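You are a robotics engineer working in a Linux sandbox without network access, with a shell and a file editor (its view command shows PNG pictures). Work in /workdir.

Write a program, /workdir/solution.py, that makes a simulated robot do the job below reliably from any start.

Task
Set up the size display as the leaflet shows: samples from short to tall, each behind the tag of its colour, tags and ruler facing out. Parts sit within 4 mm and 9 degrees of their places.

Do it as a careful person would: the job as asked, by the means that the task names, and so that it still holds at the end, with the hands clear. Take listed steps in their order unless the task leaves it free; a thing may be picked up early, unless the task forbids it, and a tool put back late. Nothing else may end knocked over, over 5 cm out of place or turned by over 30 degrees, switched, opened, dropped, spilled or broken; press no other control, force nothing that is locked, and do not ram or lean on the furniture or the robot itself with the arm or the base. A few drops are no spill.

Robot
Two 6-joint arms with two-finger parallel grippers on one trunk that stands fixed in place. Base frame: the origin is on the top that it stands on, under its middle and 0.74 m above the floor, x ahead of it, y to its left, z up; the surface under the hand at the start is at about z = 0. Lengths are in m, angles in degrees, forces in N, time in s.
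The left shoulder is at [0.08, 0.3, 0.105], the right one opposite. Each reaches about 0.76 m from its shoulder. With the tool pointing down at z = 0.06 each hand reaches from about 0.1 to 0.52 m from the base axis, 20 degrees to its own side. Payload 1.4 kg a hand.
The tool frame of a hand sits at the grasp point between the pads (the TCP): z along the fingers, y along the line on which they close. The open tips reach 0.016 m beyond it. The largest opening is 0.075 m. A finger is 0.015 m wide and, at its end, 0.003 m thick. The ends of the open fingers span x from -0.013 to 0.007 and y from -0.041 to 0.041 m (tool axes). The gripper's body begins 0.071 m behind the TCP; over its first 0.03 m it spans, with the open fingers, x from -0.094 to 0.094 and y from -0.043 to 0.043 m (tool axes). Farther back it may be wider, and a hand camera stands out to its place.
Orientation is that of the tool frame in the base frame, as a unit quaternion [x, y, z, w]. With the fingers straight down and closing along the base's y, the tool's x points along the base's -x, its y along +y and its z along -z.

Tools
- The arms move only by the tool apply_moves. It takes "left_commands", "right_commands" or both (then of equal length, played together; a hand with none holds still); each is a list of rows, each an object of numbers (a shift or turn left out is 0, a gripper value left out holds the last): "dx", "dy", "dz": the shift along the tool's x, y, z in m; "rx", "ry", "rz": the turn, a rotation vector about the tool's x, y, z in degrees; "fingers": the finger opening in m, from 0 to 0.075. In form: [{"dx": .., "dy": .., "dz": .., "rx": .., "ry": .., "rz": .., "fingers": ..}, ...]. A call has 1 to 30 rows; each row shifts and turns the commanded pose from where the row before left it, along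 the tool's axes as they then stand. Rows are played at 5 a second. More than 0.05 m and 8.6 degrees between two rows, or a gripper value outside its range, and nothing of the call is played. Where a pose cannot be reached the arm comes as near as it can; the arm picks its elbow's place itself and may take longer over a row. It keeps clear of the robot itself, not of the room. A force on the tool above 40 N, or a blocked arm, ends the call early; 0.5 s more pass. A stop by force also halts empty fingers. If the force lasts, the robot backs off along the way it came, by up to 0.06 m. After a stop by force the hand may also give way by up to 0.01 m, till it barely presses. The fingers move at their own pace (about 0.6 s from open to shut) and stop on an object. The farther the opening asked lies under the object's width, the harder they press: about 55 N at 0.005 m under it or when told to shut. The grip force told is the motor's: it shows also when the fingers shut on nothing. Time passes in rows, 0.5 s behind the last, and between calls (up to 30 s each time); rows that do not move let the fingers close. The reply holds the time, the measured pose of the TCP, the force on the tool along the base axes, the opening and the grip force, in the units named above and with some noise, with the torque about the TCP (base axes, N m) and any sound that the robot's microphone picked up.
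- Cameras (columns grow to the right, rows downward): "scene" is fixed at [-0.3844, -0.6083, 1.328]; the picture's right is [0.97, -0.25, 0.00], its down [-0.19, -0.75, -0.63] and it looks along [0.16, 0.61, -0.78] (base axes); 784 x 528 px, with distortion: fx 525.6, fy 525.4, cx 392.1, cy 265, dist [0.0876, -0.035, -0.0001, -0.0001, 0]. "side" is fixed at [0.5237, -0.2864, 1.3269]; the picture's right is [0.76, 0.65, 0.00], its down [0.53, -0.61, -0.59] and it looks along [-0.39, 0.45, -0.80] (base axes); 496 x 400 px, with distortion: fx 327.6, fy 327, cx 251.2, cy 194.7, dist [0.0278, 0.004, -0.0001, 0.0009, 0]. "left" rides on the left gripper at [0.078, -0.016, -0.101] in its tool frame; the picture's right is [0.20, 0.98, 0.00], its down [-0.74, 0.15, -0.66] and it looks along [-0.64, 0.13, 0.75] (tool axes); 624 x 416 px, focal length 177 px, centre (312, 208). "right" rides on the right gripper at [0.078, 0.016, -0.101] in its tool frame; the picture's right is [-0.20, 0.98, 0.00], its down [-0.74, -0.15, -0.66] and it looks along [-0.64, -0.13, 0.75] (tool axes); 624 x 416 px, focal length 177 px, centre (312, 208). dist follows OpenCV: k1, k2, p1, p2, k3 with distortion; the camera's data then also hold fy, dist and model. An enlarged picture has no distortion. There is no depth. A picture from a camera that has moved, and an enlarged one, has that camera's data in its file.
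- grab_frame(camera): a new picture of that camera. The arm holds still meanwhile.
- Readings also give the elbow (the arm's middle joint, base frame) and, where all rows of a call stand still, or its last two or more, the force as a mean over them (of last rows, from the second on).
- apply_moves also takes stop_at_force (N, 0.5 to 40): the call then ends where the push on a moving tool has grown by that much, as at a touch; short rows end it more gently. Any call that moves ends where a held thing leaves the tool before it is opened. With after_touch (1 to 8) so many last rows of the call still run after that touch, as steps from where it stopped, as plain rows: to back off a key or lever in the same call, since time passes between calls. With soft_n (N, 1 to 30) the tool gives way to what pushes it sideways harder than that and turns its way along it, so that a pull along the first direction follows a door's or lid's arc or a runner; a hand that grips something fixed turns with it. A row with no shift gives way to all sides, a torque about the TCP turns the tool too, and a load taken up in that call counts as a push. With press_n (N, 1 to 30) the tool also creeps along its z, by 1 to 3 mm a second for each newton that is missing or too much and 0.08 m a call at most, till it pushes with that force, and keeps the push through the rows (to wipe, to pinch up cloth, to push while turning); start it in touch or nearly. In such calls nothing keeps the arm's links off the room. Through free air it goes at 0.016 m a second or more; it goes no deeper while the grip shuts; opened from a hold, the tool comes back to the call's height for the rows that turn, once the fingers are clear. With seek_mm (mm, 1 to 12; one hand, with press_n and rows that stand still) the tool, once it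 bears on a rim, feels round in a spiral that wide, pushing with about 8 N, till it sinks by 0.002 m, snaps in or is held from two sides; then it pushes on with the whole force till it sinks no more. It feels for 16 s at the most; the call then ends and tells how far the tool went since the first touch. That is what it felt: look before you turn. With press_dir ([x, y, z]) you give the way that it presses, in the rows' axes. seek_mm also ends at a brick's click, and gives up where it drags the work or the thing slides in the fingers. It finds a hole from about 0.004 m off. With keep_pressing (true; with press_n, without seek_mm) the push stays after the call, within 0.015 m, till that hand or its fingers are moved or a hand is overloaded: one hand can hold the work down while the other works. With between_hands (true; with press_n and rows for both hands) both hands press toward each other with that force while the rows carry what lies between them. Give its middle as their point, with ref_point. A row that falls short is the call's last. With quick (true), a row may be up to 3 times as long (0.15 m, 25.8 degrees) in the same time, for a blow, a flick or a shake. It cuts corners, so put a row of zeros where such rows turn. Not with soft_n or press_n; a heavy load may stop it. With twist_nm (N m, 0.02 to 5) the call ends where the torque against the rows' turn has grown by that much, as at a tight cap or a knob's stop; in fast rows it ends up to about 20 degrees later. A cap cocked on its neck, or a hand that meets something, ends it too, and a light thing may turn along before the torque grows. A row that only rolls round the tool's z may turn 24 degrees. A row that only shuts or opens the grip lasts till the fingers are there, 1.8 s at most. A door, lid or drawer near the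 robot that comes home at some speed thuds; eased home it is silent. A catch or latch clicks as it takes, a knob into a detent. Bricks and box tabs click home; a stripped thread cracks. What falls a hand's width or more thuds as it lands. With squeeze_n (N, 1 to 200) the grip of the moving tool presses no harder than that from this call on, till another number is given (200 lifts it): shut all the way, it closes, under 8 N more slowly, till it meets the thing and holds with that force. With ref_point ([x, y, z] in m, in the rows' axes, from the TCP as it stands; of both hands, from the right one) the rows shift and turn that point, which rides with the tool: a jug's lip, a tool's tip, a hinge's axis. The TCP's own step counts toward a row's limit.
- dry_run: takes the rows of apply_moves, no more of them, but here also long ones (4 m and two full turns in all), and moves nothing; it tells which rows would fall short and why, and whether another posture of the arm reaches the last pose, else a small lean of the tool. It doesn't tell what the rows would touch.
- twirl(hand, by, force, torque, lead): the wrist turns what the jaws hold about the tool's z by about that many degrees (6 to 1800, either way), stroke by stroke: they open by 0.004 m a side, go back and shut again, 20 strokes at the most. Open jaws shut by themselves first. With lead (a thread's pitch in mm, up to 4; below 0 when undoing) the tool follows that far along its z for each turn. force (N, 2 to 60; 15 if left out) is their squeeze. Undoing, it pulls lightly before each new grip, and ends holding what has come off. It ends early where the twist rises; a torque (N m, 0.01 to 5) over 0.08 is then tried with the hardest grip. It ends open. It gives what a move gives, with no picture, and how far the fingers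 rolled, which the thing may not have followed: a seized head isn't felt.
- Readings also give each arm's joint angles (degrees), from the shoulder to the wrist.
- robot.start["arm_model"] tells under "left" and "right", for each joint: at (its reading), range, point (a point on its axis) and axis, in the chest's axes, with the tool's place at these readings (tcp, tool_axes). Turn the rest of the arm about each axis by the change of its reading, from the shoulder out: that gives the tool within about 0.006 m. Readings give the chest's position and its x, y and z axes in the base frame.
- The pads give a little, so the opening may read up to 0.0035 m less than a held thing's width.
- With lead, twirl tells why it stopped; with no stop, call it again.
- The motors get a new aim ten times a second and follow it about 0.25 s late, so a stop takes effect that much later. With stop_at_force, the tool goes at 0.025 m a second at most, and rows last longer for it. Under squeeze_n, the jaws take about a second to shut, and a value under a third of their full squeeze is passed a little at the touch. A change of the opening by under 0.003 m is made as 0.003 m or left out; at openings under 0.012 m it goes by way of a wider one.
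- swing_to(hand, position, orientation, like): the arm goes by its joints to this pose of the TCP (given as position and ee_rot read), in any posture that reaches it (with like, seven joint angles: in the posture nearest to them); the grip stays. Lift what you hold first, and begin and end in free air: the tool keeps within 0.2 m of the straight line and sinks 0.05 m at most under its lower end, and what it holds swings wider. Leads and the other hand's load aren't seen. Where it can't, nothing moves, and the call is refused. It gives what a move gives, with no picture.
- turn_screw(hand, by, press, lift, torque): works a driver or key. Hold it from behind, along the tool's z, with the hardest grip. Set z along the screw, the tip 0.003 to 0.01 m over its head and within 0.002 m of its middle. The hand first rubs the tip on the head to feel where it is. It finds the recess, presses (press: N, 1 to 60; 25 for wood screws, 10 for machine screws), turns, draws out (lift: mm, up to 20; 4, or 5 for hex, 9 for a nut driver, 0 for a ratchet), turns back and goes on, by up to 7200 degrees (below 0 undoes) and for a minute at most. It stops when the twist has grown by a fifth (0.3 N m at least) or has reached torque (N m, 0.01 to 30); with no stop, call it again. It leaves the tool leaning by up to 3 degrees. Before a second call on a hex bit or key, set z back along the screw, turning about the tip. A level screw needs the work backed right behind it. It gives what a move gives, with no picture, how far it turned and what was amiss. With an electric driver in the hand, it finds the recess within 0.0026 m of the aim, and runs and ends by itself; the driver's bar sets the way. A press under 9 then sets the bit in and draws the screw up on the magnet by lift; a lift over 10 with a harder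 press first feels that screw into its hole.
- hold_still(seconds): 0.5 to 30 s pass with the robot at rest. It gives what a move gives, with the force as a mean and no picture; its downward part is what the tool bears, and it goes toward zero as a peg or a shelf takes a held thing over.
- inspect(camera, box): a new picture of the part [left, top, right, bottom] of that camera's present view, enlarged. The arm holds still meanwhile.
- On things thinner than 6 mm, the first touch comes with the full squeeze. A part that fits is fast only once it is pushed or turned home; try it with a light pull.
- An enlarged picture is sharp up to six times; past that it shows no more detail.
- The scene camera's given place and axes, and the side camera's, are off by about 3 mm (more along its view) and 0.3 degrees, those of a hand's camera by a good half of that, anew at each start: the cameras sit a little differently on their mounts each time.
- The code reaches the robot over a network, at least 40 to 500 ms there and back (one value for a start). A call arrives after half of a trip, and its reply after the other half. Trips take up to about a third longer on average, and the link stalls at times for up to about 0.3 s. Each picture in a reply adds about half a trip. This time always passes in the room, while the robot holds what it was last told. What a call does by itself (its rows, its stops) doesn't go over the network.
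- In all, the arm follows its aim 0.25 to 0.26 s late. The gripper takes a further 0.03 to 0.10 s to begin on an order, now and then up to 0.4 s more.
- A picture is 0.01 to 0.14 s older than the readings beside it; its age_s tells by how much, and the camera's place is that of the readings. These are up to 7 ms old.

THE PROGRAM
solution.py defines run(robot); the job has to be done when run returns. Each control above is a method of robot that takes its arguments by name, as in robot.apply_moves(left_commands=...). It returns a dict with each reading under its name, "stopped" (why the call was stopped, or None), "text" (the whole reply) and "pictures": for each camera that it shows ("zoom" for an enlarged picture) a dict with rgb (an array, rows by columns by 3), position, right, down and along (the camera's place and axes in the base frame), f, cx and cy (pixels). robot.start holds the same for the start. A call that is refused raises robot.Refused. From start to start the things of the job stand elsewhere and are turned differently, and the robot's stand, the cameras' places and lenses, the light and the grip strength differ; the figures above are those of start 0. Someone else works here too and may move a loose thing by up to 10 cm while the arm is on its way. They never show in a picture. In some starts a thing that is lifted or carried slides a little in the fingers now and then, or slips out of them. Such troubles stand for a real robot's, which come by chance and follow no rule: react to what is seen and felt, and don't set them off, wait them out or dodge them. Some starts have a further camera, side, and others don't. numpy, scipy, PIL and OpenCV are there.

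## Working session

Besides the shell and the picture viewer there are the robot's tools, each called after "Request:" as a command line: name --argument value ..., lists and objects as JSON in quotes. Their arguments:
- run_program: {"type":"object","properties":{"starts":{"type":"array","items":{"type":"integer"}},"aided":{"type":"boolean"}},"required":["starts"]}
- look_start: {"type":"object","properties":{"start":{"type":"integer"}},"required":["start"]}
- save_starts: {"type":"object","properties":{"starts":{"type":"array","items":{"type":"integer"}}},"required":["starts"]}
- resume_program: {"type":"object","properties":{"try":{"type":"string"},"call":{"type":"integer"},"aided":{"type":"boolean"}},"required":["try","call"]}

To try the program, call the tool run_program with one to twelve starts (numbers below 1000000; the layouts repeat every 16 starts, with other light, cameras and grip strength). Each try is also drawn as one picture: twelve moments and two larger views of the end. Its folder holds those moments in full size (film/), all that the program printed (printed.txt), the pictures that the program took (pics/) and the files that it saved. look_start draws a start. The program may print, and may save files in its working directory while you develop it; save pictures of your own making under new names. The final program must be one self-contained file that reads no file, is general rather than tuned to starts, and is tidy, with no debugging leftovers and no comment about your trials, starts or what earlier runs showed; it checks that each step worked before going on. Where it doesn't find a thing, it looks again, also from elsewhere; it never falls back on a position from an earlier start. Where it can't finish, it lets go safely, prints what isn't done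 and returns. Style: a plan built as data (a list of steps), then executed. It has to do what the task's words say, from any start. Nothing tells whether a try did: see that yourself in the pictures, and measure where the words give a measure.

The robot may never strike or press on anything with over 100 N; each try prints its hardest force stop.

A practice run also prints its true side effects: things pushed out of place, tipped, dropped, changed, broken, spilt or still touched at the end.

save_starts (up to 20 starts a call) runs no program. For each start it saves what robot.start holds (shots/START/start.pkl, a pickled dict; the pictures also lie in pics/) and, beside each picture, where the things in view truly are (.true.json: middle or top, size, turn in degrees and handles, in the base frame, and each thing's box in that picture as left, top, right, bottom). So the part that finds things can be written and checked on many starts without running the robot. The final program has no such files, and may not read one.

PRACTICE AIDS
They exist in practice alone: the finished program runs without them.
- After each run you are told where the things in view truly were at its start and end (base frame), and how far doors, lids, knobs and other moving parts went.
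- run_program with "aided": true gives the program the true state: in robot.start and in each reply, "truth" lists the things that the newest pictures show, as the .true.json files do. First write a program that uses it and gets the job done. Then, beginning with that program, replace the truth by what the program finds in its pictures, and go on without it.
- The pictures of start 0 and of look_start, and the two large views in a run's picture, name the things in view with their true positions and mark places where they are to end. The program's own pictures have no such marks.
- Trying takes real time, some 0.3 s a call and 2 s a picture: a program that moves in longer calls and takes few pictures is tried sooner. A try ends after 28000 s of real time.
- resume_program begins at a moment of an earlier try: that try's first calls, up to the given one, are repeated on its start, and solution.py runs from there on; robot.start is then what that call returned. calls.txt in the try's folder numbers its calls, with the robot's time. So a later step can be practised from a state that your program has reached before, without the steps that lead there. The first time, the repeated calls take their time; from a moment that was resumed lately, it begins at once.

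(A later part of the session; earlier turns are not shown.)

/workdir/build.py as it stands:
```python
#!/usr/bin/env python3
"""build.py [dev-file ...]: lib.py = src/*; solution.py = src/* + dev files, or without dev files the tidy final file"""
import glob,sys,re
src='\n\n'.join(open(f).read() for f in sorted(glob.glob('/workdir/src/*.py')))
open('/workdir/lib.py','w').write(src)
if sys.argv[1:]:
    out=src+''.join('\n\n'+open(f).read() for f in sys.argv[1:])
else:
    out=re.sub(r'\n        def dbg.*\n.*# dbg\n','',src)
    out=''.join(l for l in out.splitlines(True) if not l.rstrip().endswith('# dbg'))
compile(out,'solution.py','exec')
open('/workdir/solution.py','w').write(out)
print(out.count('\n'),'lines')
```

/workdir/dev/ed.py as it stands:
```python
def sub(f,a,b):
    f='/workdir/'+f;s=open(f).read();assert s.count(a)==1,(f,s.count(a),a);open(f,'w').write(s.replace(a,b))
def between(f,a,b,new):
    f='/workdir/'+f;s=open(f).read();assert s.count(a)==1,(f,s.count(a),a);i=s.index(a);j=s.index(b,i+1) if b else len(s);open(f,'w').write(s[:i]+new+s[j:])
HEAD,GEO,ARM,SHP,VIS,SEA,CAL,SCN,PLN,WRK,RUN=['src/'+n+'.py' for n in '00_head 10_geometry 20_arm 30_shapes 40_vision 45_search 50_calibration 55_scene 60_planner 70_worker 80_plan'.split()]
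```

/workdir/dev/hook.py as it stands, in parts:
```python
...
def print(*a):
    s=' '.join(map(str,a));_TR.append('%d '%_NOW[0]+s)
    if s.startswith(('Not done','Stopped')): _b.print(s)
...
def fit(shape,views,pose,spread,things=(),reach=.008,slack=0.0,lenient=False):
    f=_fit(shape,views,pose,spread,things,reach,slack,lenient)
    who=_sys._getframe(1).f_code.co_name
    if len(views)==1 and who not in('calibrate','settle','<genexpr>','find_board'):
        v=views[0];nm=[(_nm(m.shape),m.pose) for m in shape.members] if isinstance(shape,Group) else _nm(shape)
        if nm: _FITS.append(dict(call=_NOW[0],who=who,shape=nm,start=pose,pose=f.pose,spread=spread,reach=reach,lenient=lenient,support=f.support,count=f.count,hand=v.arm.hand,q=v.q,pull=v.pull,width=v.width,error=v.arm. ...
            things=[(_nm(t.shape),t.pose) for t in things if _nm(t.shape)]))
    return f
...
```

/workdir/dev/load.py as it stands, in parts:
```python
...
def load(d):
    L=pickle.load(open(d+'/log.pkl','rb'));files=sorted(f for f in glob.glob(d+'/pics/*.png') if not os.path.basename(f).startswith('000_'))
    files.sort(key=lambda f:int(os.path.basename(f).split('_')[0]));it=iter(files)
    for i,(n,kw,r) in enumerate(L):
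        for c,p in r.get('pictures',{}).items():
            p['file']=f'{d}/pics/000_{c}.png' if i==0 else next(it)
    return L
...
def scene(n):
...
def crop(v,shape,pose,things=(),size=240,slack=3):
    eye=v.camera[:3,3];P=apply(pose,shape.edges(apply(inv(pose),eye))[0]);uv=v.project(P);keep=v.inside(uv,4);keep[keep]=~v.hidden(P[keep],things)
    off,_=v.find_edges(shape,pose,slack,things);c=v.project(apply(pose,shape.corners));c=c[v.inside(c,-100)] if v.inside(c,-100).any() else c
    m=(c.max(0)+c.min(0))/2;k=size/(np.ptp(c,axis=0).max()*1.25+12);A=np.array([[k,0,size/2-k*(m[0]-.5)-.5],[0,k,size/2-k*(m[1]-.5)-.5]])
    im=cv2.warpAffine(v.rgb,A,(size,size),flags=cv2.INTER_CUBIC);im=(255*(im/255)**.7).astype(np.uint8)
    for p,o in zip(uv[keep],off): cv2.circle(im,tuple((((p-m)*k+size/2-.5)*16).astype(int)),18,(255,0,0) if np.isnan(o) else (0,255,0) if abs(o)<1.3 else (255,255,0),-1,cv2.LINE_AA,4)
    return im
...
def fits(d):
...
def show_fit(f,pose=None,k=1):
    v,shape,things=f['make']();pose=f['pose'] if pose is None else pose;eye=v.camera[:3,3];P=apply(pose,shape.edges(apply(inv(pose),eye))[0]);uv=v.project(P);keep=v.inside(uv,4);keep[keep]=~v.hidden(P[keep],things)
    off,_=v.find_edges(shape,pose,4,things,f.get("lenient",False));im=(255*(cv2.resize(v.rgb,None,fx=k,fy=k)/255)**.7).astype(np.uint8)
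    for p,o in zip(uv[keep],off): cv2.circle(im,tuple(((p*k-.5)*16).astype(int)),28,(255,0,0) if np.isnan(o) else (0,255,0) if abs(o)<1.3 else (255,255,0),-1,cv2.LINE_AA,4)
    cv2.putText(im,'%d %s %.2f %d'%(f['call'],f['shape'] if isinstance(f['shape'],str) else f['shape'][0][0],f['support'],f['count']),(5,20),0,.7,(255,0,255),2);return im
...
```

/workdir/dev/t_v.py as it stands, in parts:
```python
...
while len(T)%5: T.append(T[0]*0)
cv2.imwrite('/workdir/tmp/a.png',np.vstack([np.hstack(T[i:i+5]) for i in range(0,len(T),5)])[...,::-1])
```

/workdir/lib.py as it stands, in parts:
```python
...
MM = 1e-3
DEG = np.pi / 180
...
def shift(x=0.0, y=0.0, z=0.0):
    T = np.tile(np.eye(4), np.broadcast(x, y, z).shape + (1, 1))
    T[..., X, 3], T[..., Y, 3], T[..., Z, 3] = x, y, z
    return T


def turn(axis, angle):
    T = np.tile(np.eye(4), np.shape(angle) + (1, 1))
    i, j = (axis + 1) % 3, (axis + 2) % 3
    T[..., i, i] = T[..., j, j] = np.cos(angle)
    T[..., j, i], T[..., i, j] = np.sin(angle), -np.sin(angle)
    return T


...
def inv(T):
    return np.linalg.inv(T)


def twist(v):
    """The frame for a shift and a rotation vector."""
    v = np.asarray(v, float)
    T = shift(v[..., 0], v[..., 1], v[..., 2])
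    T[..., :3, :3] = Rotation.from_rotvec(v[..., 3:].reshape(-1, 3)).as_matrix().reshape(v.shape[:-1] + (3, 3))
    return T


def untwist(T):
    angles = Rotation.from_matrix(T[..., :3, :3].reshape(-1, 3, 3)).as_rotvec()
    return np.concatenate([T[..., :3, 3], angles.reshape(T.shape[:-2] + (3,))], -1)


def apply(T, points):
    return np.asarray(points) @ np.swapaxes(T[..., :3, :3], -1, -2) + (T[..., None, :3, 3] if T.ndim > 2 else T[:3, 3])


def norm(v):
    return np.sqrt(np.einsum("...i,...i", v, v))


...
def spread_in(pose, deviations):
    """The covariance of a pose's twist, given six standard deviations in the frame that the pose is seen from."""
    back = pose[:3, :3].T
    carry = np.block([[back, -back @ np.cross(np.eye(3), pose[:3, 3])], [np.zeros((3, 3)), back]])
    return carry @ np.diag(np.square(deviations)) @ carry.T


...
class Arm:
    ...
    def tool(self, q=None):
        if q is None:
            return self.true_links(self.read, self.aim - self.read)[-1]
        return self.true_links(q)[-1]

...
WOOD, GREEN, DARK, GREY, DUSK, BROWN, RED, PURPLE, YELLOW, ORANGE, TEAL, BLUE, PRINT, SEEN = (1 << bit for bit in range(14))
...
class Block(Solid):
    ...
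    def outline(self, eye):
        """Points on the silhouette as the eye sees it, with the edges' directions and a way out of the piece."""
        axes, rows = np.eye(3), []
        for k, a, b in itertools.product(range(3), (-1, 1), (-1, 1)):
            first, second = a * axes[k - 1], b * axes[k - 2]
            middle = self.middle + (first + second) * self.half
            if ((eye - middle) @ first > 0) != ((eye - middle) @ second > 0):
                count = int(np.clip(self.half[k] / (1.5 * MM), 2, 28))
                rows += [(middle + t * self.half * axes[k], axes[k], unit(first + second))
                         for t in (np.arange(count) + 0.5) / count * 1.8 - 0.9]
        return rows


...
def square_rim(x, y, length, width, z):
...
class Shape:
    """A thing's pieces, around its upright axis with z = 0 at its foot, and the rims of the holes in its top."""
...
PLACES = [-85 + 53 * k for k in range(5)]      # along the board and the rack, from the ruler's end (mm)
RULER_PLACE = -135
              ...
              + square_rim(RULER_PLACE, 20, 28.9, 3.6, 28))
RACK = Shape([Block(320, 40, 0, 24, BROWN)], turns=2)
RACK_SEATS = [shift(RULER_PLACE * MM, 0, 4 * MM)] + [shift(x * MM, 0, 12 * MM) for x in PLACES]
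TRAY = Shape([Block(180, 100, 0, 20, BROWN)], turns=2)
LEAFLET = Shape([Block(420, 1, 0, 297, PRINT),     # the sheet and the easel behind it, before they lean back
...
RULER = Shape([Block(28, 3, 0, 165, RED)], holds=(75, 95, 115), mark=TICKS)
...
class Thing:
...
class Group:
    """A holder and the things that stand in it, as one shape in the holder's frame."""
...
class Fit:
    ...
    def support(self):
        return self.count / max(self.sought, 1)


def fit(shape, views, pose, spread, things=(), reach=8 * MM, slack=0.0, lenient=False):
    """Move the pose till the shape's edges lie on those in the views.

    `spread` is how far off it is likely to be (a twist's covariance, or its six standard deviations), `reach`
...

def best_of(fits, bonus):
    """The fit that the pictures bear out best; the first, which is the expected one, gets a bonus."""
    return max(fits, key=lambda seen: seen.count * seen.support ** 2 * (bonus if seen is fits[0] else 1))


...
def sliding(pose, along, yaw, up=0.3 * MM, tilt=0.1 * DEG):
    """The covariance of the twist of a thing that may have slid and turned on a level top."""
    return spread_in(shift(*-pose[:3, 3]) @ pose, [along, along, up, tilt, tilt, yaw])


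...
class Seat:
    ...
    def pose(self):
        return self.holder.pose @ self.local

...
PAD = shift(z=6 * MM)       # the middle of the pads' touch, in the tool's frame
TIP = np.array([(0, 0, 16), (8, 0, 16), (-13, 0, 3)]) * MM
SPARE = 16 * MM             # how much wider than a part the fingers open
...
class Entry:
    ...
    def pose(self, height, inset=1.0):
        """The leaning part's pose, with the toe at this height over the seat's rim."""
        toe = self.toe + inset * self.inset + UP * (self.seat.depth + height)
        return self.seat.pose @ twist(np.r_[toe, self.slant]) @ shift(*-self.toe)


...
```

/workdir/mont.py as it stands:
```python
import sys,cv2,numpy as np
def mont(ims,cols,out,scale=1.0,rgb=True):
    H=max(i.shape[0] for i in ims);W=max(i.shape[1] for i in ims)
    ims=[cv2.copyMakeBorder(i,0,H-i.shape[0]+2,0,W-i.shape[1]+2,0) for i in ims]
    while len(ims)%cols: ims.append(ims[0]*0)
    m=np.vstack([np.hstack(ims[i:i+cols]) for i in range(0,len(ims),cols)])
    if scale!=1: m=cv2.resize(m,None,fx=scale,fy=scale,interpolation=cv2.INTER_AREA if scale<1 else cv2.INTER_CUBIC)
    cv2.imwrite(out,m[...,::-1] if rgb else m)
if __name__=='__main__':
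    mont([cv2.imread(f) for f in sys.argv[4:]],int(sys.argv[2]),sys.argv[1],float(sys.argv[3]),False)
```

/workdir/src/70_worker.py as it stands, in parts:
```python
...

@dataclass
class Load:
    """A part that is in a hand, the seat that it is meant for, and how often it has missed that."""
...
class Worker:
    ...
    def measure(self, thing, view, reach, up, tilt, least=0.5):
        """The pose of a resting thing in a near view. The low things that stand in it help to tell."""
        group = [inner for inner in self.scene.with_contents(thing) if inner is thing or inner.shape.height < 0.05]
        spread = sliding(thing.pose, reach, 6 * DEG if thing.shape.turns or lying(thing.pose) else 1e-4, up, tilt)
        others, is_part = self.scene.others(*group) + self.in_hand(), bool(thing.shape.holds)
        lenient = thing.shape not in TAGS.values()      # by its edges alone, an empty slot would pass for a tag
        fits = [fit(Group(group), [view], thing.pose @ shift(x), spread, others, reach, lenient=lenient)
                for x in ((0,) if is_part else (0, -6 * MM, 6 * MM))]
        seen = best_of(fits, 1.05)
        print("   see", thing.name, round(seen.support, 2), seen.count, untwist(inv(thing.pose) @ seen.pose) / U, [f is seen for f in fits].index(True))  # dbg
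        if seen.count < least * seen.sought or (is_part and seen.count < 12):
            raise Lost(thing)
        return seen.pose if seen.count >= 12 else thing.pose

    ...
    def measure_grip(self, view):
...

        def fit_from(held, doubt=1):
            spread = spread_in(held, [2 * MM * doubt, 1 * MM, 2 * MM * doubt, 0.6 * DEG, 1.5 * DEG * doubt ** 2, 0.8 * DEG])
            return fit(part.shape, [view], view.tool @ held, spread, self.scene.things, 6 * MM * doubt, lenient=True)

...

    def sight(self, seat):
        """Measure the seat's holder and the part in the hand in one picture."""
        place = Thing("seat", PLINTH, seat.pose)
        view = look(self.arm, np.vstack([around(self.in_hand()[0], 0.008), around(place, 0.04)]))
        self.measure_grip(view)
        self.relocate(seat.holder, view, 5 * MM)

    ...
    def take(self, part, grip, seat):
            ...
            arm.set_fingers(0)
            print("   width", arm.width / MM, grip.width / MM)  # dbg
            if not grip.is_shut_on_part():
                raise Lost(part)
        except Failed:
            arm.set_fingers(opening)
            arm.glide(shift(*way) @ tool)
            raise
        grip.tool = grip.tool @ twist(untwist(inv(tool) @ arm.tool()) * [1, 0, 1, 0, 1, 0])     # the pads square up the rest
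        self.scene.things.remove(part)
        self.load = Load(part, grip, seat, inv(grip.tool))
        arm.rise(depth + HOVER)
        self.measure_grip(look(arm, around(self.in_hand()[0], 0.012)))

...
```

```bash
cd /workdir/dev; export OMP_NUM_THREADS=1; cp -r ../src ../tmp/src_ctx10; cat > e9.py <<'E'
from ed import *
sub(SHP,"""RACK = Shape([Block(320, 40, 0, 24, BROWN)], turns=2)
""","""RACK = Shape([Block(320, 40, 0, 24, BROWN)],
             [row for x in PLACES for row in square_rim(x, 0, 38, 5.9, 24)] + square_rim(RULER_PLACE, 0, 30.3, 3.8, 24), turns=2)
""")
sub(SHP,"count = int(np.clip(self.half[k] / (1.5 * MM), 2, 28))","count = int(np.clip(self.half[k] / (1.5 * MM), 3, 28))")
between(VIS,"def best_of(fits, bonus):","","") if 0 else None
s=open(VIS).read();i=s.index("def best_of(fits, bonus):")
s=s[:i]+'''def best_of(expected, others, odds):
    """The fit that the pictures bear out best. The expected one stands unless another is better by these odds."""
    other = max(others, key=lambda seen: seen.worth, default=expected)
    return other if other.worth > odds * expected.worth + 2 else expected
'''
s=s.replace('''        return self.count / max(self.sought, 1)
''','''        return self.count / max(self.sought, 1)

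    @property
    def worth(self):
        return self.count * self.support ** 2
''')
open(VIS,'w').write(s)
sub(WRK,"seen = best_of(fits, 1.05)","seen = best_of(fits[0], fits[1:], 1.1)")
between(WRK,"        def fit_from(held, doubt=1):","    def sight(",'''        seen, self.load.held = fit_held(part.shape, view, self.load.held, inv(grip.tool), self.scene.things)
        if seen.support > 0.4 and seen.count >= 12:
            grip.tool = inv(seen.pose) @ view.tool

''')
sub(WRK,"""@dataclass
class Load:""",'''def fit_held(shape, view, held, latest, things):
    """The fit of a part between the pads, and the pose in the tool to go by from now on: `held`, unless it has slid or swung."""
    def fit_from(start, doubt=1):
        spread = spread_in(start, [2 * MM * doubt, 1 * MM, 2 * MM * doubt, 0.6 * DEG, 1.5 * DEG * doubt ** 2, 0.8 * DEG])
        return fit(shape, [view], view.tool @ start, spread, things, 6 * MM * doubt, lenient=True)

    def squared(pose):
        return twist(untwist(pose @ inv(held)) * BETWEEN_PADS) @ held

    first, latest = fit_from(held), squared(latest)
    seen = best_of(first, [fit_from(latest)], 1.1)
    if seen.support < TRIG:
        moves = [PAD @ turn(Y, swung * DEG) @ inv(PAD) @ shift(z=slid * MM) for swung in (0, -12, 12, -26, 26) for slid in (0, 7)]
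        moves += [turn(Y, way) @ shift(z=slid * MM) @ turn(Y, -way) for way in np.arange(8) * np.pi / 4 for slid in (6, 12)]
        rough = sorted((fit_from(move @ latest, DOUBT) for move in moves), key=lambda other: -other.worth)
        others = [fit_from(squared(inv(view.tool) @ other.pose)) for other in rough[:3]]
        seen = best_of(seen, [other for other in others if other.support > LEAST], ODDS)
    print("   held", round(seen.support, 2), seen.count, untwist(inv(view.tool) @ seen.pose @ inv(held)) / U, seen is first, round(first.support, 2))  # dbg
    return seen, held if seen is first or seen.count < 12 else squared(inv(view.tool) @ seen.pose)


TRIG, DOUBT, LEAST, ODDS = 0.85, 1.5, 0.72, 1.35


@dataclass
class Load:''')
sub(WRK,"""grip.tool = grip.tool @ twist(untwist(inv(tool) @ arm.tool()) * [1, 0, 1, 0, 1, 0])     # the pads square up the rest""","""grip.tool = grip.tool @ twist(untwist(inv(tool) @ arm.tool()) * BETWEEN_PADS)""")
sub(PLN,"""TIP = np.array(""","""BETWEEN_PADS = np.array([1, 0, 1, 0, 1, 0])     # the parts of a twist that the shut pads leave free; they square up the rest
TIP = np.array(""")
E
cat ed.py; python3 e9.py; cd ..; python3 build.py dev/hook.py; grep -n "best_of\|def measure_grip" -A1 src/*.py | head -40; grep -n "def measure_grip" -A12 src/70_worker.py
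```

```text
def sub(f,a,b):
    f='/workdir/'+f;s=open(f).read();assert s.count(a)==1,(f,s.count(a),a);open(f,'w').write(s.replace(a,b))
def between(f,a,b,new):
    f='/workdir/'+f;s=open(f).read();assert s.count(a)==1,(f,s.count(a),a);i=s.index(a);j=s.index(b,i+1) if b else len(s);open(f,'w').write(s[:i]+new+s[j:])
HEAD,GEO,ARM,SHP,VIS,SEA,CAL,SCN,PLN,WRK,RUN=['src/'+n+'.py' for n in '00_head 10_geometry 20_arm 30_shapes 40_vision 45_search 50_calibration 55_scene 60_planner 70_worker 80_plan'.split()]
2227 lines
src/40_vision.py:193:def best_of(fits, bonus):
src/40_vision.py-194-    """The fit that the pictures bear out best; the first, which is the expected one, gets a bonus."""
--
src/70_worker.py:153:        seen = best_of(fits, 1.05)
src/70_worker.py-154-        print("   see", thing.name, round(seen.support, 2), seen.count, untwist(inv(thing.pose) @ seen.pose) / U, [f is seen for f in fits].index(True))  # dbg
--
src/70_worker.py:165:    def measure_grip(self, view):
src/70_worker.py-166-        """Correct how the part sits in the hand: it may have slid or swung between the pads."""
--
src/70_worker.py:176:        seen = best_of([first, fit_from(inv(grip.tool))], 1.15)
src/70_worker.py-177-        if seen.support < 0.55:
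src/70_worker.py:178:            other = best_of([fit_from(PAD @ turn(Y, swung * DEG) @ inv(PAD) @ inv(grip.tool) @ shift(z=slid * MM), 2)
src/70_worker.py-179-                             for swung, slid in itertools.product((0, -12, 12, -26, 26), (0, -7))], 1.1)
165:    def measure_grip(self, view):
166-        """Correct how the part sits in the hand: it may have slid or swung between the pads."""
167-        part, grip = self.load.part, self.load.grip
168-        if not grip.is_shut_on_part():
169-            raise Failed(f"the {part.name} slipped out of the fingers")
170-
171-        def fit_from(held, doubt=1):
172-            spread = spread_in(held, [2 * MM * doubt, 1 * MM, 2 * MM * doubt, 0.6 * DEG, 1.5 * DEG * doubt ** 2, 0.8 * DEG])
173-            return fit(part.shape, [view], view.tool @ held, spread, self.scene.things, 6 * MM * doubt, lenient=True)
174-
175-        first = fit_from(self.load.held)
176-        seen = best_of([first, fit_from(inv(grip.tool))], 1.15)
177-        if seen.support < 0.55:Traceback (most recent call last):
  File "/workdir/dev/e9.py", line 8, in <module>
    s=open(VIS).read();i=s.index("def best_of(fits, bonus):")
      ~~~~^^^^^
FileNotFoundError: [Errno 2] No such file or directory: 'src/40_vision.py'
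```

```bash
cd /workdir/dev; export OMP_NUM_THREADS=1; python3 - <<'E'
s=open('e9.py').read()
a=s.index('sub(SHP,"""RACK');b=s.index('between(VIS,"def best_of')
s=s[:a]+s[b:]
s=s.replace('open(VIS)',"open('/workdir/'+VIS)").replace("open(VIS,'w')","open('/workdir/'+VIS,'w')")
open('e9.py','w').write(s)
E
python3 e9.py; cd ..; python3 build.py dev/hook.py; cd dev; cat > t_hm.py <<'E'
from load import *
import lib,time
lib.print=lambda *a:None
rng=np.random.default_rng(1);res=[];sw=[]
for d in sys.argv[1:]:
    F=[f for f in fits('/workdir/runs/'+d) if f['who']=='fit_from'];by={}
    for f in F: by.setdefault(f['call'],[]).append(f)
    for c,fs in list(by.items())[::2]:
        v,shape,things=fs[0]['make']();held=inv(v.tool)@fs[0]['start'];latest=inv(v.tool)@fs[1]['start']
        old=max(fs[:2],key=lambda f:f['count']*f['support']**2)
        foot=shape.corners[shape.corners[:,2]<.001]
        err=lambda P,Q:norm(apply(P,foot)-apply(Q,foot)).max()/MM if shape.turns else norm((P-Q)[:3,3])/MM
        seen,h=fit_held(shape,v,held,latest,things)
        if err(seen.pose,old['pose'])>2.5: print('switch',d[-3:],c,fs[0]['shape'],'%.2f %d -> %.2f %d'%(old['support'],old['count'],seen.support,seen.count),'%.1f'%err(seen.pose,old['pose']),flush=True)
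        elif old['support']>.8 and old['count']>=20:
            a=rng.uniform(0,7);r=rng.uniform(3,11)*MM;s=rng.choice([0,0,1])*rng.uniform(-20,20)*DEG
            if s: r*=.3
            P=shift(r*np.cos(a),0,r*np.sin(a))@PAD@turn(Y,s)@inv(PAD)@held;t=time.time()
            s2,_=fit_held(shape,v,P,P,things);res.append((fs[0]['shape'].split()[-1],err(s2.pose,old['pose']),s2.support,time.time()-t))
for k in sorted({r[0] for r in res}):
    e=np.array([r[1:] for r in res if r[0]==k]);print(k,len(e),'<1.5: %.2f  <3: %.2f'%((e[:,0]<1.5).mean(),(e[:,0]<3).mean()),'bad:',[(round(a,1),round(b,2)) for a,b,_ in e if a>3][:8],'t %.1f'%e[:,2].mean())
E
(python3 t_hm.py 026_start150 026_start143 026_start146 > ../tmp/o1.txt 2>&1 &  python3 t_hm.py 026_start142 026_start157 026_start149 026_start147 > ../tmp/o2.txt 2>&1; wait); cat ../tmp/o1.txt ../tmp/o2.txt | sed 's/np.float64//g'
```

```text
2245 lines
switch 150 1148 match case 0.80 48 -> 0.80 48 3.0
switch 150 1182 ruler 0.42 18 -> 0.85 33 14.4
switch 150 1239 ruler 0.87 27 -> 0.97 28 4.1
switch 150 1257 ruler 0.87 33 -> 1.00 34 23.4
switch 150 1514 key light tag 1.00 24 -> 0.96 22 8.1
switch 150 1727 pill capsule tag 0.38 5 -> 0.74 14 10.8
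switch 150 1862 pill capsule tag 0.11 1 -> 1.00 3 12.7
switch 150 1872 pill capsule tag 0.11 1 -> 1.00 3 18.4
switch 150 1892 pill capsule tag 0.11 1 -> 1.00 3 18.5
switch 150 1919 pill capsule tag 0.11 1 -> 1.00 3 12.9
switch 150 1938 pill capsule tag 0.11 1 -> 1.00 3 12.3
switch 150 2009 pill capsule tag 0.96 27 -> 0.96 27 14.0
switch 150 2117 monocular tag 0.70 14 -> 0.38 9 5.1
switch 150 2151 penlight tag 0.20 5 -> 1.00 28 7.5
capsule 3 <1.5: 0.67  <3: 0.67 bad: [((3.4), (0.92))] t 1.7
case 2 <1.5: 1.00  <3: 1.00 bad: [] t 1.4
light 2 <1.5: 0.00  <3: 1.00 bad: [] t 0.8
monocular 3 <1.5: 1.00  <3: 1.00 bad: [] t 2.0
penlight 2 <1.5: 1.00  <3: 1.00 bad: [] t 1.8
plinth 19 <1.5: 0.95  <3: 1.00 bad: [] t 0.8
ruler 6 <1.5: 0.67  <3: 0.67 bad: [((10.0), (1.0)), ((3.6), (0.96))] t 0.5
tag 17 <1.5: 0.24  <3: 0.41 bad: [((10.2), (1.0)), ((3.8), (0.92)), ((4.9), (1.0)), ((3.5), (1.0)), ((5.2), (0.84)), ((8.6), (1.0)), ((3.8), (0.96)), ((6.1), (1.0))] t 0.5
switch 142 838 monocular tag 0.74 14 -> 0.84 16 8.8
switch 142 859 monocular tag 0.68 13 -> 0.89 17 10.3
switch 142 899 monocular tag 0.60 15 -> 0.94 15 9.4
switch 142 936 monocular tag 0.56 15 -> 0.88 15 11.5
switch 142 962 monocular tag 0.52 13 -> 1.00 15 9.4
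switch 142 1029 monocular tag 0.60 15 -> 1.00 15 10.3
switch 157 568 monocular 0.54 31 -> 0.80 49 8.2
switch 157 576 monocular 0.67 41 -> 0.83 50 7.8
switch 157 605 monocular 0.67 41 -> 0.84 54 5.1
switch 157 634 monocular 0.72 43 -> 0.88 59 5.1
switch 157 693 monocular 0.79 49 -> 0.90 54 3.4
capsule 4 <1.5: 0.75  <3: 0.75 bad: [((14.2), (0.45))] t 1.2
case 4 <1.5: 0.75  <3: 0.75 bad: [((7.6), (0.83))] t 1.3
light 4 <1.5: 0.25  <3: 1.00 bad: [] t 0.7
monocular 4 <1.5: 1.00  <3: 1.00 bad: [] t 1.9
penlight 4 <1.5: 1.00  <3: 1.00 bad: [] t 0.9
plinth 29 <1.5: 1.00  <3: 1.00 bad: [] t 0.9
ruler 8 <1.5: 0.12  <3: 0.25 bad: [((4.9), (0.98)), ((4.9), (0.92)), ((7.8), (0.81)), ((5.0), (0.96)), ((7.8), (1.0)), ((10.2), (0.96))] t 0.5
tag 38 <1.5: 0.24  <3: 0.71 bad: [((3.1), (1.0)), ((3.6), (0.96)), ((9.0), (1.0)), ((4.5), (0.96)), ((4.0), (1.0)), ((3.5), (1.0)), ((6.6), (1.0)), ((8.0), (0.93))] t 0.6
```

```bash
cd /workdir/dev; export OMP_NUM_THREADS=1; cat > t_hm2.py <<'E'
from load import *
import lib,time
lib.print=lambda *a:None
T=[]
for d in sys.argv[1:]:
    F=[f for f in fits('/workdir/runs/'+d) if f['who']=='fit_from' and f['shape'].split()[-1] in('tag','ruler')];by={}
    for f in F: by.setdefault(f['call'],[]).append(f)
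    for c,fs in list(by.items())[1::5][:4]:
        v,shape,things=fs[0]['make']();old=max(fs[:2],key=lambda f:f['count']*f['support']**2)
        held=inv(v.tool)@old['pose'];K=v_=None
        spread = spread_in(held, [2 * MM, 1 * MM, 2 * MM, 0.6 * DEG, 1.5 * DEG, 0.8 * DEG])
        s=fit(shape,[v],old['pose'],spread,things,6*MM,lenient=True)
        C=inv(s.knowledge+inv(spread_in(held,[20*MM,1*MM,20*MM,.6*DEG,15*DEG,.8*DEG])))
        print(d[-3:],c,fs[0]['shape'],s.count,s.sought,(np.sqrt(np.diag(C))/U).round(1))
        im=crop(v,shape,old['pose'],things,300);cv2.putText(im,'%s %d'%(d[-3:],c),(5,20),0,.6,(255,0,255),2);T.append(im)
while len(T)%4: T.append(T[0]*0)
cv2.imwrite('/workdir/tmp/a.png',np.vstack([np.hstack(T[i:i+4]) for i in range(0,len(T),4)])[...,::-1])
E
python3 t_hm2.py 026_start143 026_start146 026_start149
```

```text
143 628 ruler 57 57 [0.2 0.3 0.3 0.9 0.2 0.7]
143 699 pill capsule tag 22 23 [3.  0.6 4.8 0.5 2.6 0.7]
143 745 match case tag 25 25 [5.9 1.  5.4 0.6 3.9 0.7]
143 819 penlight tag 22 22 [2.2 0.5 3.9 0.4 2.  0.7]
146 706 ruler 32 33 [ 6.6  0.9 13.1  0.5  3.4  0.7]
146 786 pill capsule tag 22 23 [3.1 0.6 4.9 0.5 2.8 0.7]
146 834 match case tag 22 23 [4.5 0.8 5.5 0.6 3.9 0.7]
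146 914 penlight tag 21 21 [1.  0.6 5.3 0.4 0.9 0.8]
149 705 ruler 47 51 [ 5.5  0.9 12.3  0.5  2.6  0.6]
149 773 pill capsule tag 26 26 [3.7 0.6 3.6 0.5 3.2 0.6]
149 825 match case tag 23 23 [3.2 0.6 5.2 0.5 3.1 0.7]
149 897 penlight tag 26 28 [5.3 0.7 3.9 0.5 4.6 0.7]
```

View /workdir/tmp/a.png

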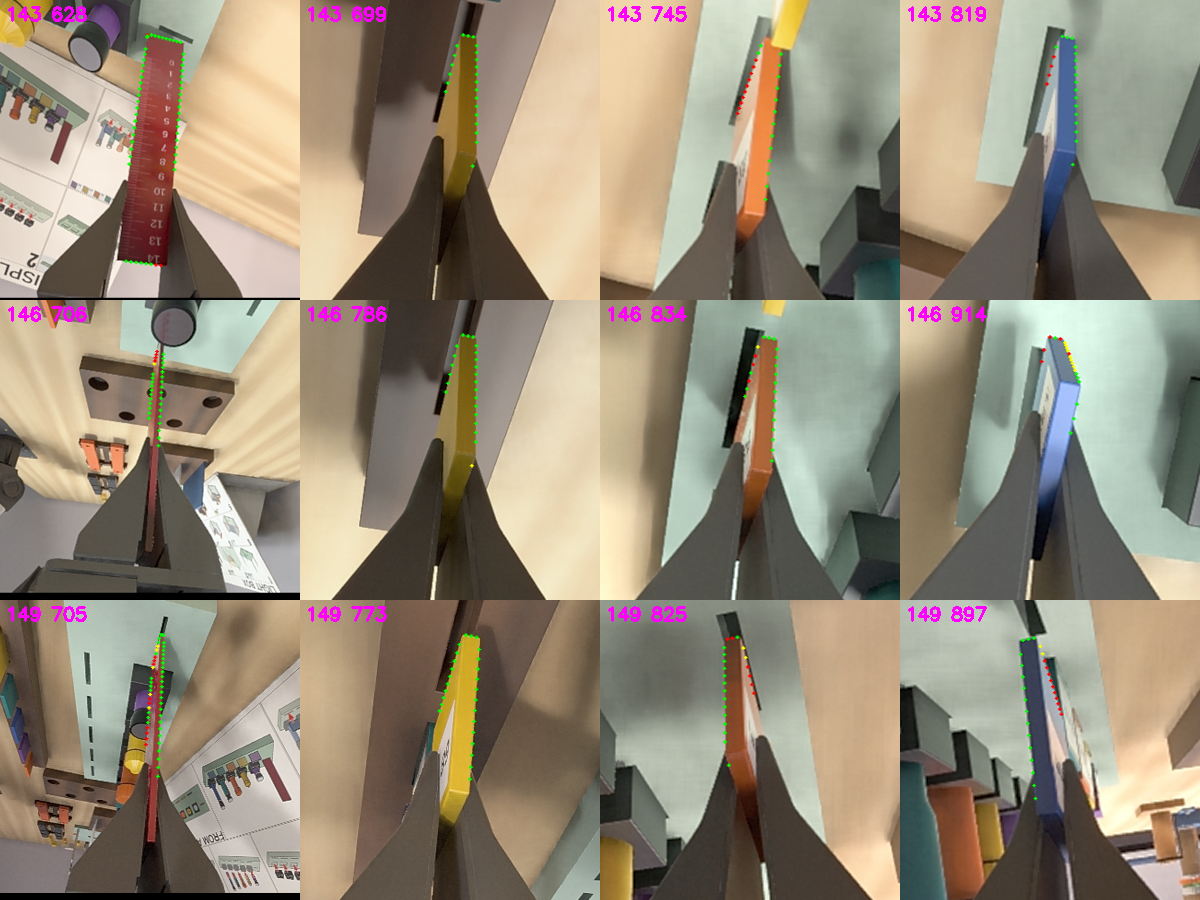

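```bash
cd /workdir/dev; export OMP_NUM_THREADS=1; cat > t_rk.py <<'E'
from load import *
import lib,time
lib.print=lambda *a:None
rng=np.random.default_rng(1);res=[];RIMS=list(RACK.rims)
for d in sys.argv[1:]:
    F=[f for f in fits('/workdir/runs/'+d) if not isinstance(f['shape'],str) and f['shape'][0][0]=='rack'];by={}
    for f in F: by.setdefault(f['call'],[]).append(f)
    for c,fs in by.items():
        f=fs[0];v,g,things=f['make']();RACK.rims[:]=RIMS
        def meas(P,reach,xs=(0,-6,6)):
            r=[fit(g,[v],P@shift(x*MM),sliding(P,reach,6*DEG,3*MM,.4*DEG),things,reach,lenient=True) for x in xs];return best_of(r[0],r[1:],1.1)
        ref=meas(meas(f['pose'],8*MM,(0,-6,6,-12,12)).pose,4*MM);old=max(fs,key=lambda f:f['count']*f['support']**2)
        row=[]
        for rims in ([],RIMS):
            RACK.rims[:]=rims
            row.append([(inv(ref.pose)@meas(ref.pose@shift(x*MM,1.5*MM),f['reach']).pose)[0,3]/MM for x in (0,-5,5)])
        res.append((ref.support,ref.count,np.abs(row)))
        if ref.support<.75 or np.abs(row[1]).max()>2.5: print(d[-3:],c,v.f>200,'%.2f %d'%(ref.support,ref.count),'old off %.1f'%((inv(ref.pose)@old['pose'])[0,3]/MM),np.round(row,1).tolist())
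R=np.array([r[2] for r in res]);print(len(R),'within 1.5mm: no rims',(R[:,0]<1.5).mean(0),'rims',(R[:,1]<1.5).mean(0),'support',np.percentile([r[0] for r in res],[10,50,90]))
E
(python3 t_rk.py 026_start143 026_start146 026_start147 025_start130 > ../tmp/o1.txt 2>&1 &  python3 t_rk.py 026_start142 026_start157 026_start149  > ../tmp/o2.txt 2>&1; wait); cat ../tmp/o1.txt ../tmp/o2.txt | sed 's/np.float64//g'
```

```text
147 650 False 0.00 0 old off 0.0 [[0.0, -5.0, 5.0], [0.0, -5.0, 5.0]]
147 651 True 0.00 0 old off 0.0 [[0.0, -5.0, 5.0], [0.0, -5.0, 5.0]]
147 898 True 0.60 62 old off -0.1 [[0.0, -0.0, 0.1], [0.0, -0.0, 0.1]]
147 903 True 0.58 70 old off 0.1 [[0.0, 0.0, 0.5], [0.0, 0.0, 0.1]]
147 1005 True 0.35 38 old off -2.1 [[-0.1, 0.1, 0.7], [-0.4, -0.4, -0.3]]
147 1009 True 0.51 67 old off -0.9 [[-0.6, -1.1, -0.6], [-0.0, -1.1, 0.0]]
147 1015 True 0.72 118 old off 0.0 [[0.0, 0.0, 0.0], [0.0, 0.0, 0.0]]
147 1019 False 0.52 77 old off 0.0 [[0.1, 0.1, 0.1], [0.1, -0.9, 0.1]]
147 1020 True 0.43 53 old off -0.3 [[0.2, 0.4, 0.8], [0.2, -1.1, 0.4]]
147 1203 True 0.69 71 old off 0.1 [[0.3, 0.2, 0.3], [0.1, 0.0, 0.2]]
147 1208 True 0.65 66 old off 2.0 [[1.8, -1.7, 1.9], [-0.0, -0.0, -0.0]]
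62 within 1.5mm: no rims [0.984 0.935 0.952] rims [1.    0.952 0.968] support [0.585 0.914 0.998]
142 822 True 0.73 90 old off -13.1 [[0.8, -6.7, 13.0], [-0.0, 0.0, 0.1]]
142 933 True 0.82 33 old off 8.3 [[-0.0, -5.0, 5.0], [-0.0, 0.0, 7.1]]
142 1001 True 0.63 37 old off -10.9 [[0.1, -6.6, 2.9], [0.0, 0.1, 9.8]]
142 1025 False 0.73 46 old off -0.1 [[-0.1, -0.1, 1.6], [0.0, 0.0, 7.4]]
142 1026 True 0.76 29 old off 4.7 [[-0.5, -0.5, -0.6], [0.0, 0.0, 5.7]]
142 1029 True 0.89 33 old off -8.7 [[-1.1, -5.0, -1.1], [0.0, -0.0, 2.5]]
142 1043 True 0.68 65 old off -0.9 [[-0.9, -1.0, 1.8], [0.0, -0.0, 0.1]]
157 935 True 0.68 84 old off -2.4 [[-0.2, -0.9, -0.1], [-0.0, -1.6, -0.0]]
149 846 False 0.71 89 old off -0.4 [[-2.5, -2.3, -0.9], [-0.1, -0.1, 0.0]]
149 847 True 0.71 87 old off -0.3 [[-0.4, -0.1, -0.4], [-0.0, -0.0, -0.0]]
54 within 1.5mm: no rims [0.926 0.796 0.815] rims [1.    0.981 0.907] support [0.731 0.906 0.988]
```

```bash
cd /workdir/dev; export OMP_NUM_THREADS=1; cat > t_rk2.py <<'E'
from load import *
import lib,time
lib.print=lambda *a:None;T=[]
for d in sys.argv[1:]:
    F=[f for f in fits('/workdir/runs/'+d) if not isinstance(f['shape'],str) and f['shape'][0][0]=='rack'];by={}
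    for f in F: by.setdefault(f['call'],[]).append(f)
    for c,fs in list(by.items())[:2]:
        f=fs[0];v,g,things=f['make']();ru=[t for t in things if t.shape is RULER]
        if not ru: continue
        P=f['start'];g2=Group([Thing(m.name,m.shape,P@m.pose) for m in g.members]+ru);th=[t for t in things if t.shape is not RULER]
        a=fit(g,[v],P,sliding(P,f['reach'],6*DEG,3*MM,.4*DEG),things,f['reach'],lenient=True)
        b=fit(g2,[v],P,sliding(P,f['reach'],6*DEG,3*MM,.4*DEG),th,f['reach'],lenient=True)
        at=lambda s:(untwist(inv(P@RACK_SEATS[0])@s.pose@RACK_SEATS[0])/U).round(1)
        print(d[-3:],c,a.sought,a.count,at(a),'|',b.sought,b.count,at(b))
        if a.sought<30:
            f2=dict(f,make=lambda:(v,g2,th),pose=b.pose);T.append(show_fit(f2))
while len(T)%2: T.append(T[0]*0)
cv2.imwrite('/workdir/tmp/a.png',cv2.resize(np.vstack([np.hstack(T[i:i+2]) for i in range(0,min(len(T),6),2)])[...,::-1],None,fx=.8,fy=.8))
E
python3 t_rk2.py 026_start142 026_start143 026_start146 026_start147 026_start149 026_start150 026_start157 023_start112 023_start113 023_start115 023_start117
```

```text
142 648 13 11 [-1.  -0.5  0.2 -0.   0.  -0.2] | 80 77 [-1.  -0.4  0.1 -0.8 -0.3  1.1]
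142 649 13 11 [-0.8 -0.4  0.6 -0.   0.   0. ] | 80 77 [-1.  -0.4  0.2 -0.8 -0.3  1. ]
143 614 278 267 [-1.1  0.9 -0.6  0.2  0.1  0. ] | 346 333 [-1.2  0.8 -0.4  0.2  0.2  0.1]
143 615 203 197 [-0.3  0.7 -0.   0.2 -0.1 -0.2] | 267 255 [-0.3  0.4  0.3  0.1  0.  -0.1]
146 688 13 13 [-0.1  0.2  0.1 -0.   0.  -0.1] | 80 32 [ 0.2  1.4  1.  -0.1 -0.  -0.8]
146 689 16 16 [ 0.1  0.2  0.4 -0.   0.  -0. ] | 80 40 [ 0.2  0.7  0.8 -0.2 -0.1 -0.3]
147 650 0 0 [-0. -0.  0.  0. -0.  0.] | 33 33 [-0.2  4.  -1.4 -0.  -0.  -0.8]
147 651 0 0 [-0.  0.  0.  0. -0. -0.] | 33 33 [-0.1  3.7 -1.2 -0.  -0.1 -1.3]
149 690 107 97 [ 1.   0.1  0.2 -0.1  0.  -0.2] | 178 140 [ 0.4  0.1  0.8 -0.1  0.  -0.2]
149 691 108 98 [ 0.1 -0.  -0.  -0.1  0.   0. ] | 178 142 [-0.5  0.   0.3 -0.1  0.  -0. ]
150 1172 6 6 [ 0.1  1.5 -0.  -0.  -0.  -0.6] | 58 58 [-0.1 -1.3 -0.6 -1.  -0.1  0.8]
150 1173 6 6 [ 0.1 -0.1 -0.   0.  -0.   0. ] | 59 59 [-0.  -1.6 -0.3 -1.2 -0.1  0.6]
157 752 12 12 [-1.4 -2.4  0.   0.   0.   0.2] | 80 77 [-1.2 -2.1  0.1 -1.1 -0.2  0.5]
157 753 16 16 [ 0.3  0.1  0.6  0.   0.  -0.1] | 80 35 [ 0.5  0.7  1.5 -0.1 -0.  -0.9]
112 700 207 185 [-0.4  0.2 -0.2  0.  -0.   0.2] | 276 234 [-0.5  0.2 -0.3 -0.  -0.   0.2]
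112 701 208 185 [-0.   0.  -0.1  0.   0.   0. ] | 276 233 [-0.   0.  -0.  -0.1  0.  -0. ]
113 687 76 65 [ 1.  -2.4  1.4  0.1  0.1  0.1] | 156 138 [ 1.  -2.2 -0.7 -0.7  0.1 -0.7]
113 688 89 72 [-0.2  0.1  0.4  0.1  0.   0.1] | 156 123 [ 0.1  0.4 -0.2 -0.2  0.1 -0.4]
115 1035 0 0 [ 0. -0.  0.  0.  0. -0.] | 31 31 [-0.9  4.4 -0.6 -0.   0.  -0.9]
115 1036 0 0 [ 0. -0.  0. -0.  0. -0.] | 31 30 [-0.7  3.7 -1.8 -0.  -0.  -1.3]
117 873 99 92 [ 1.1 -0.  -0.5 -0.1 -0.  -0.1] | 171 130 [ 0.4  0.2  0.  -0.   0.1 -0.3]
117 874 98 90 [-0.1 -0.2 -0.3 -0.1  0.   0. ] | 170 134 [-0.7  0.1  0.2 -0.   0.1 -0.1]
```

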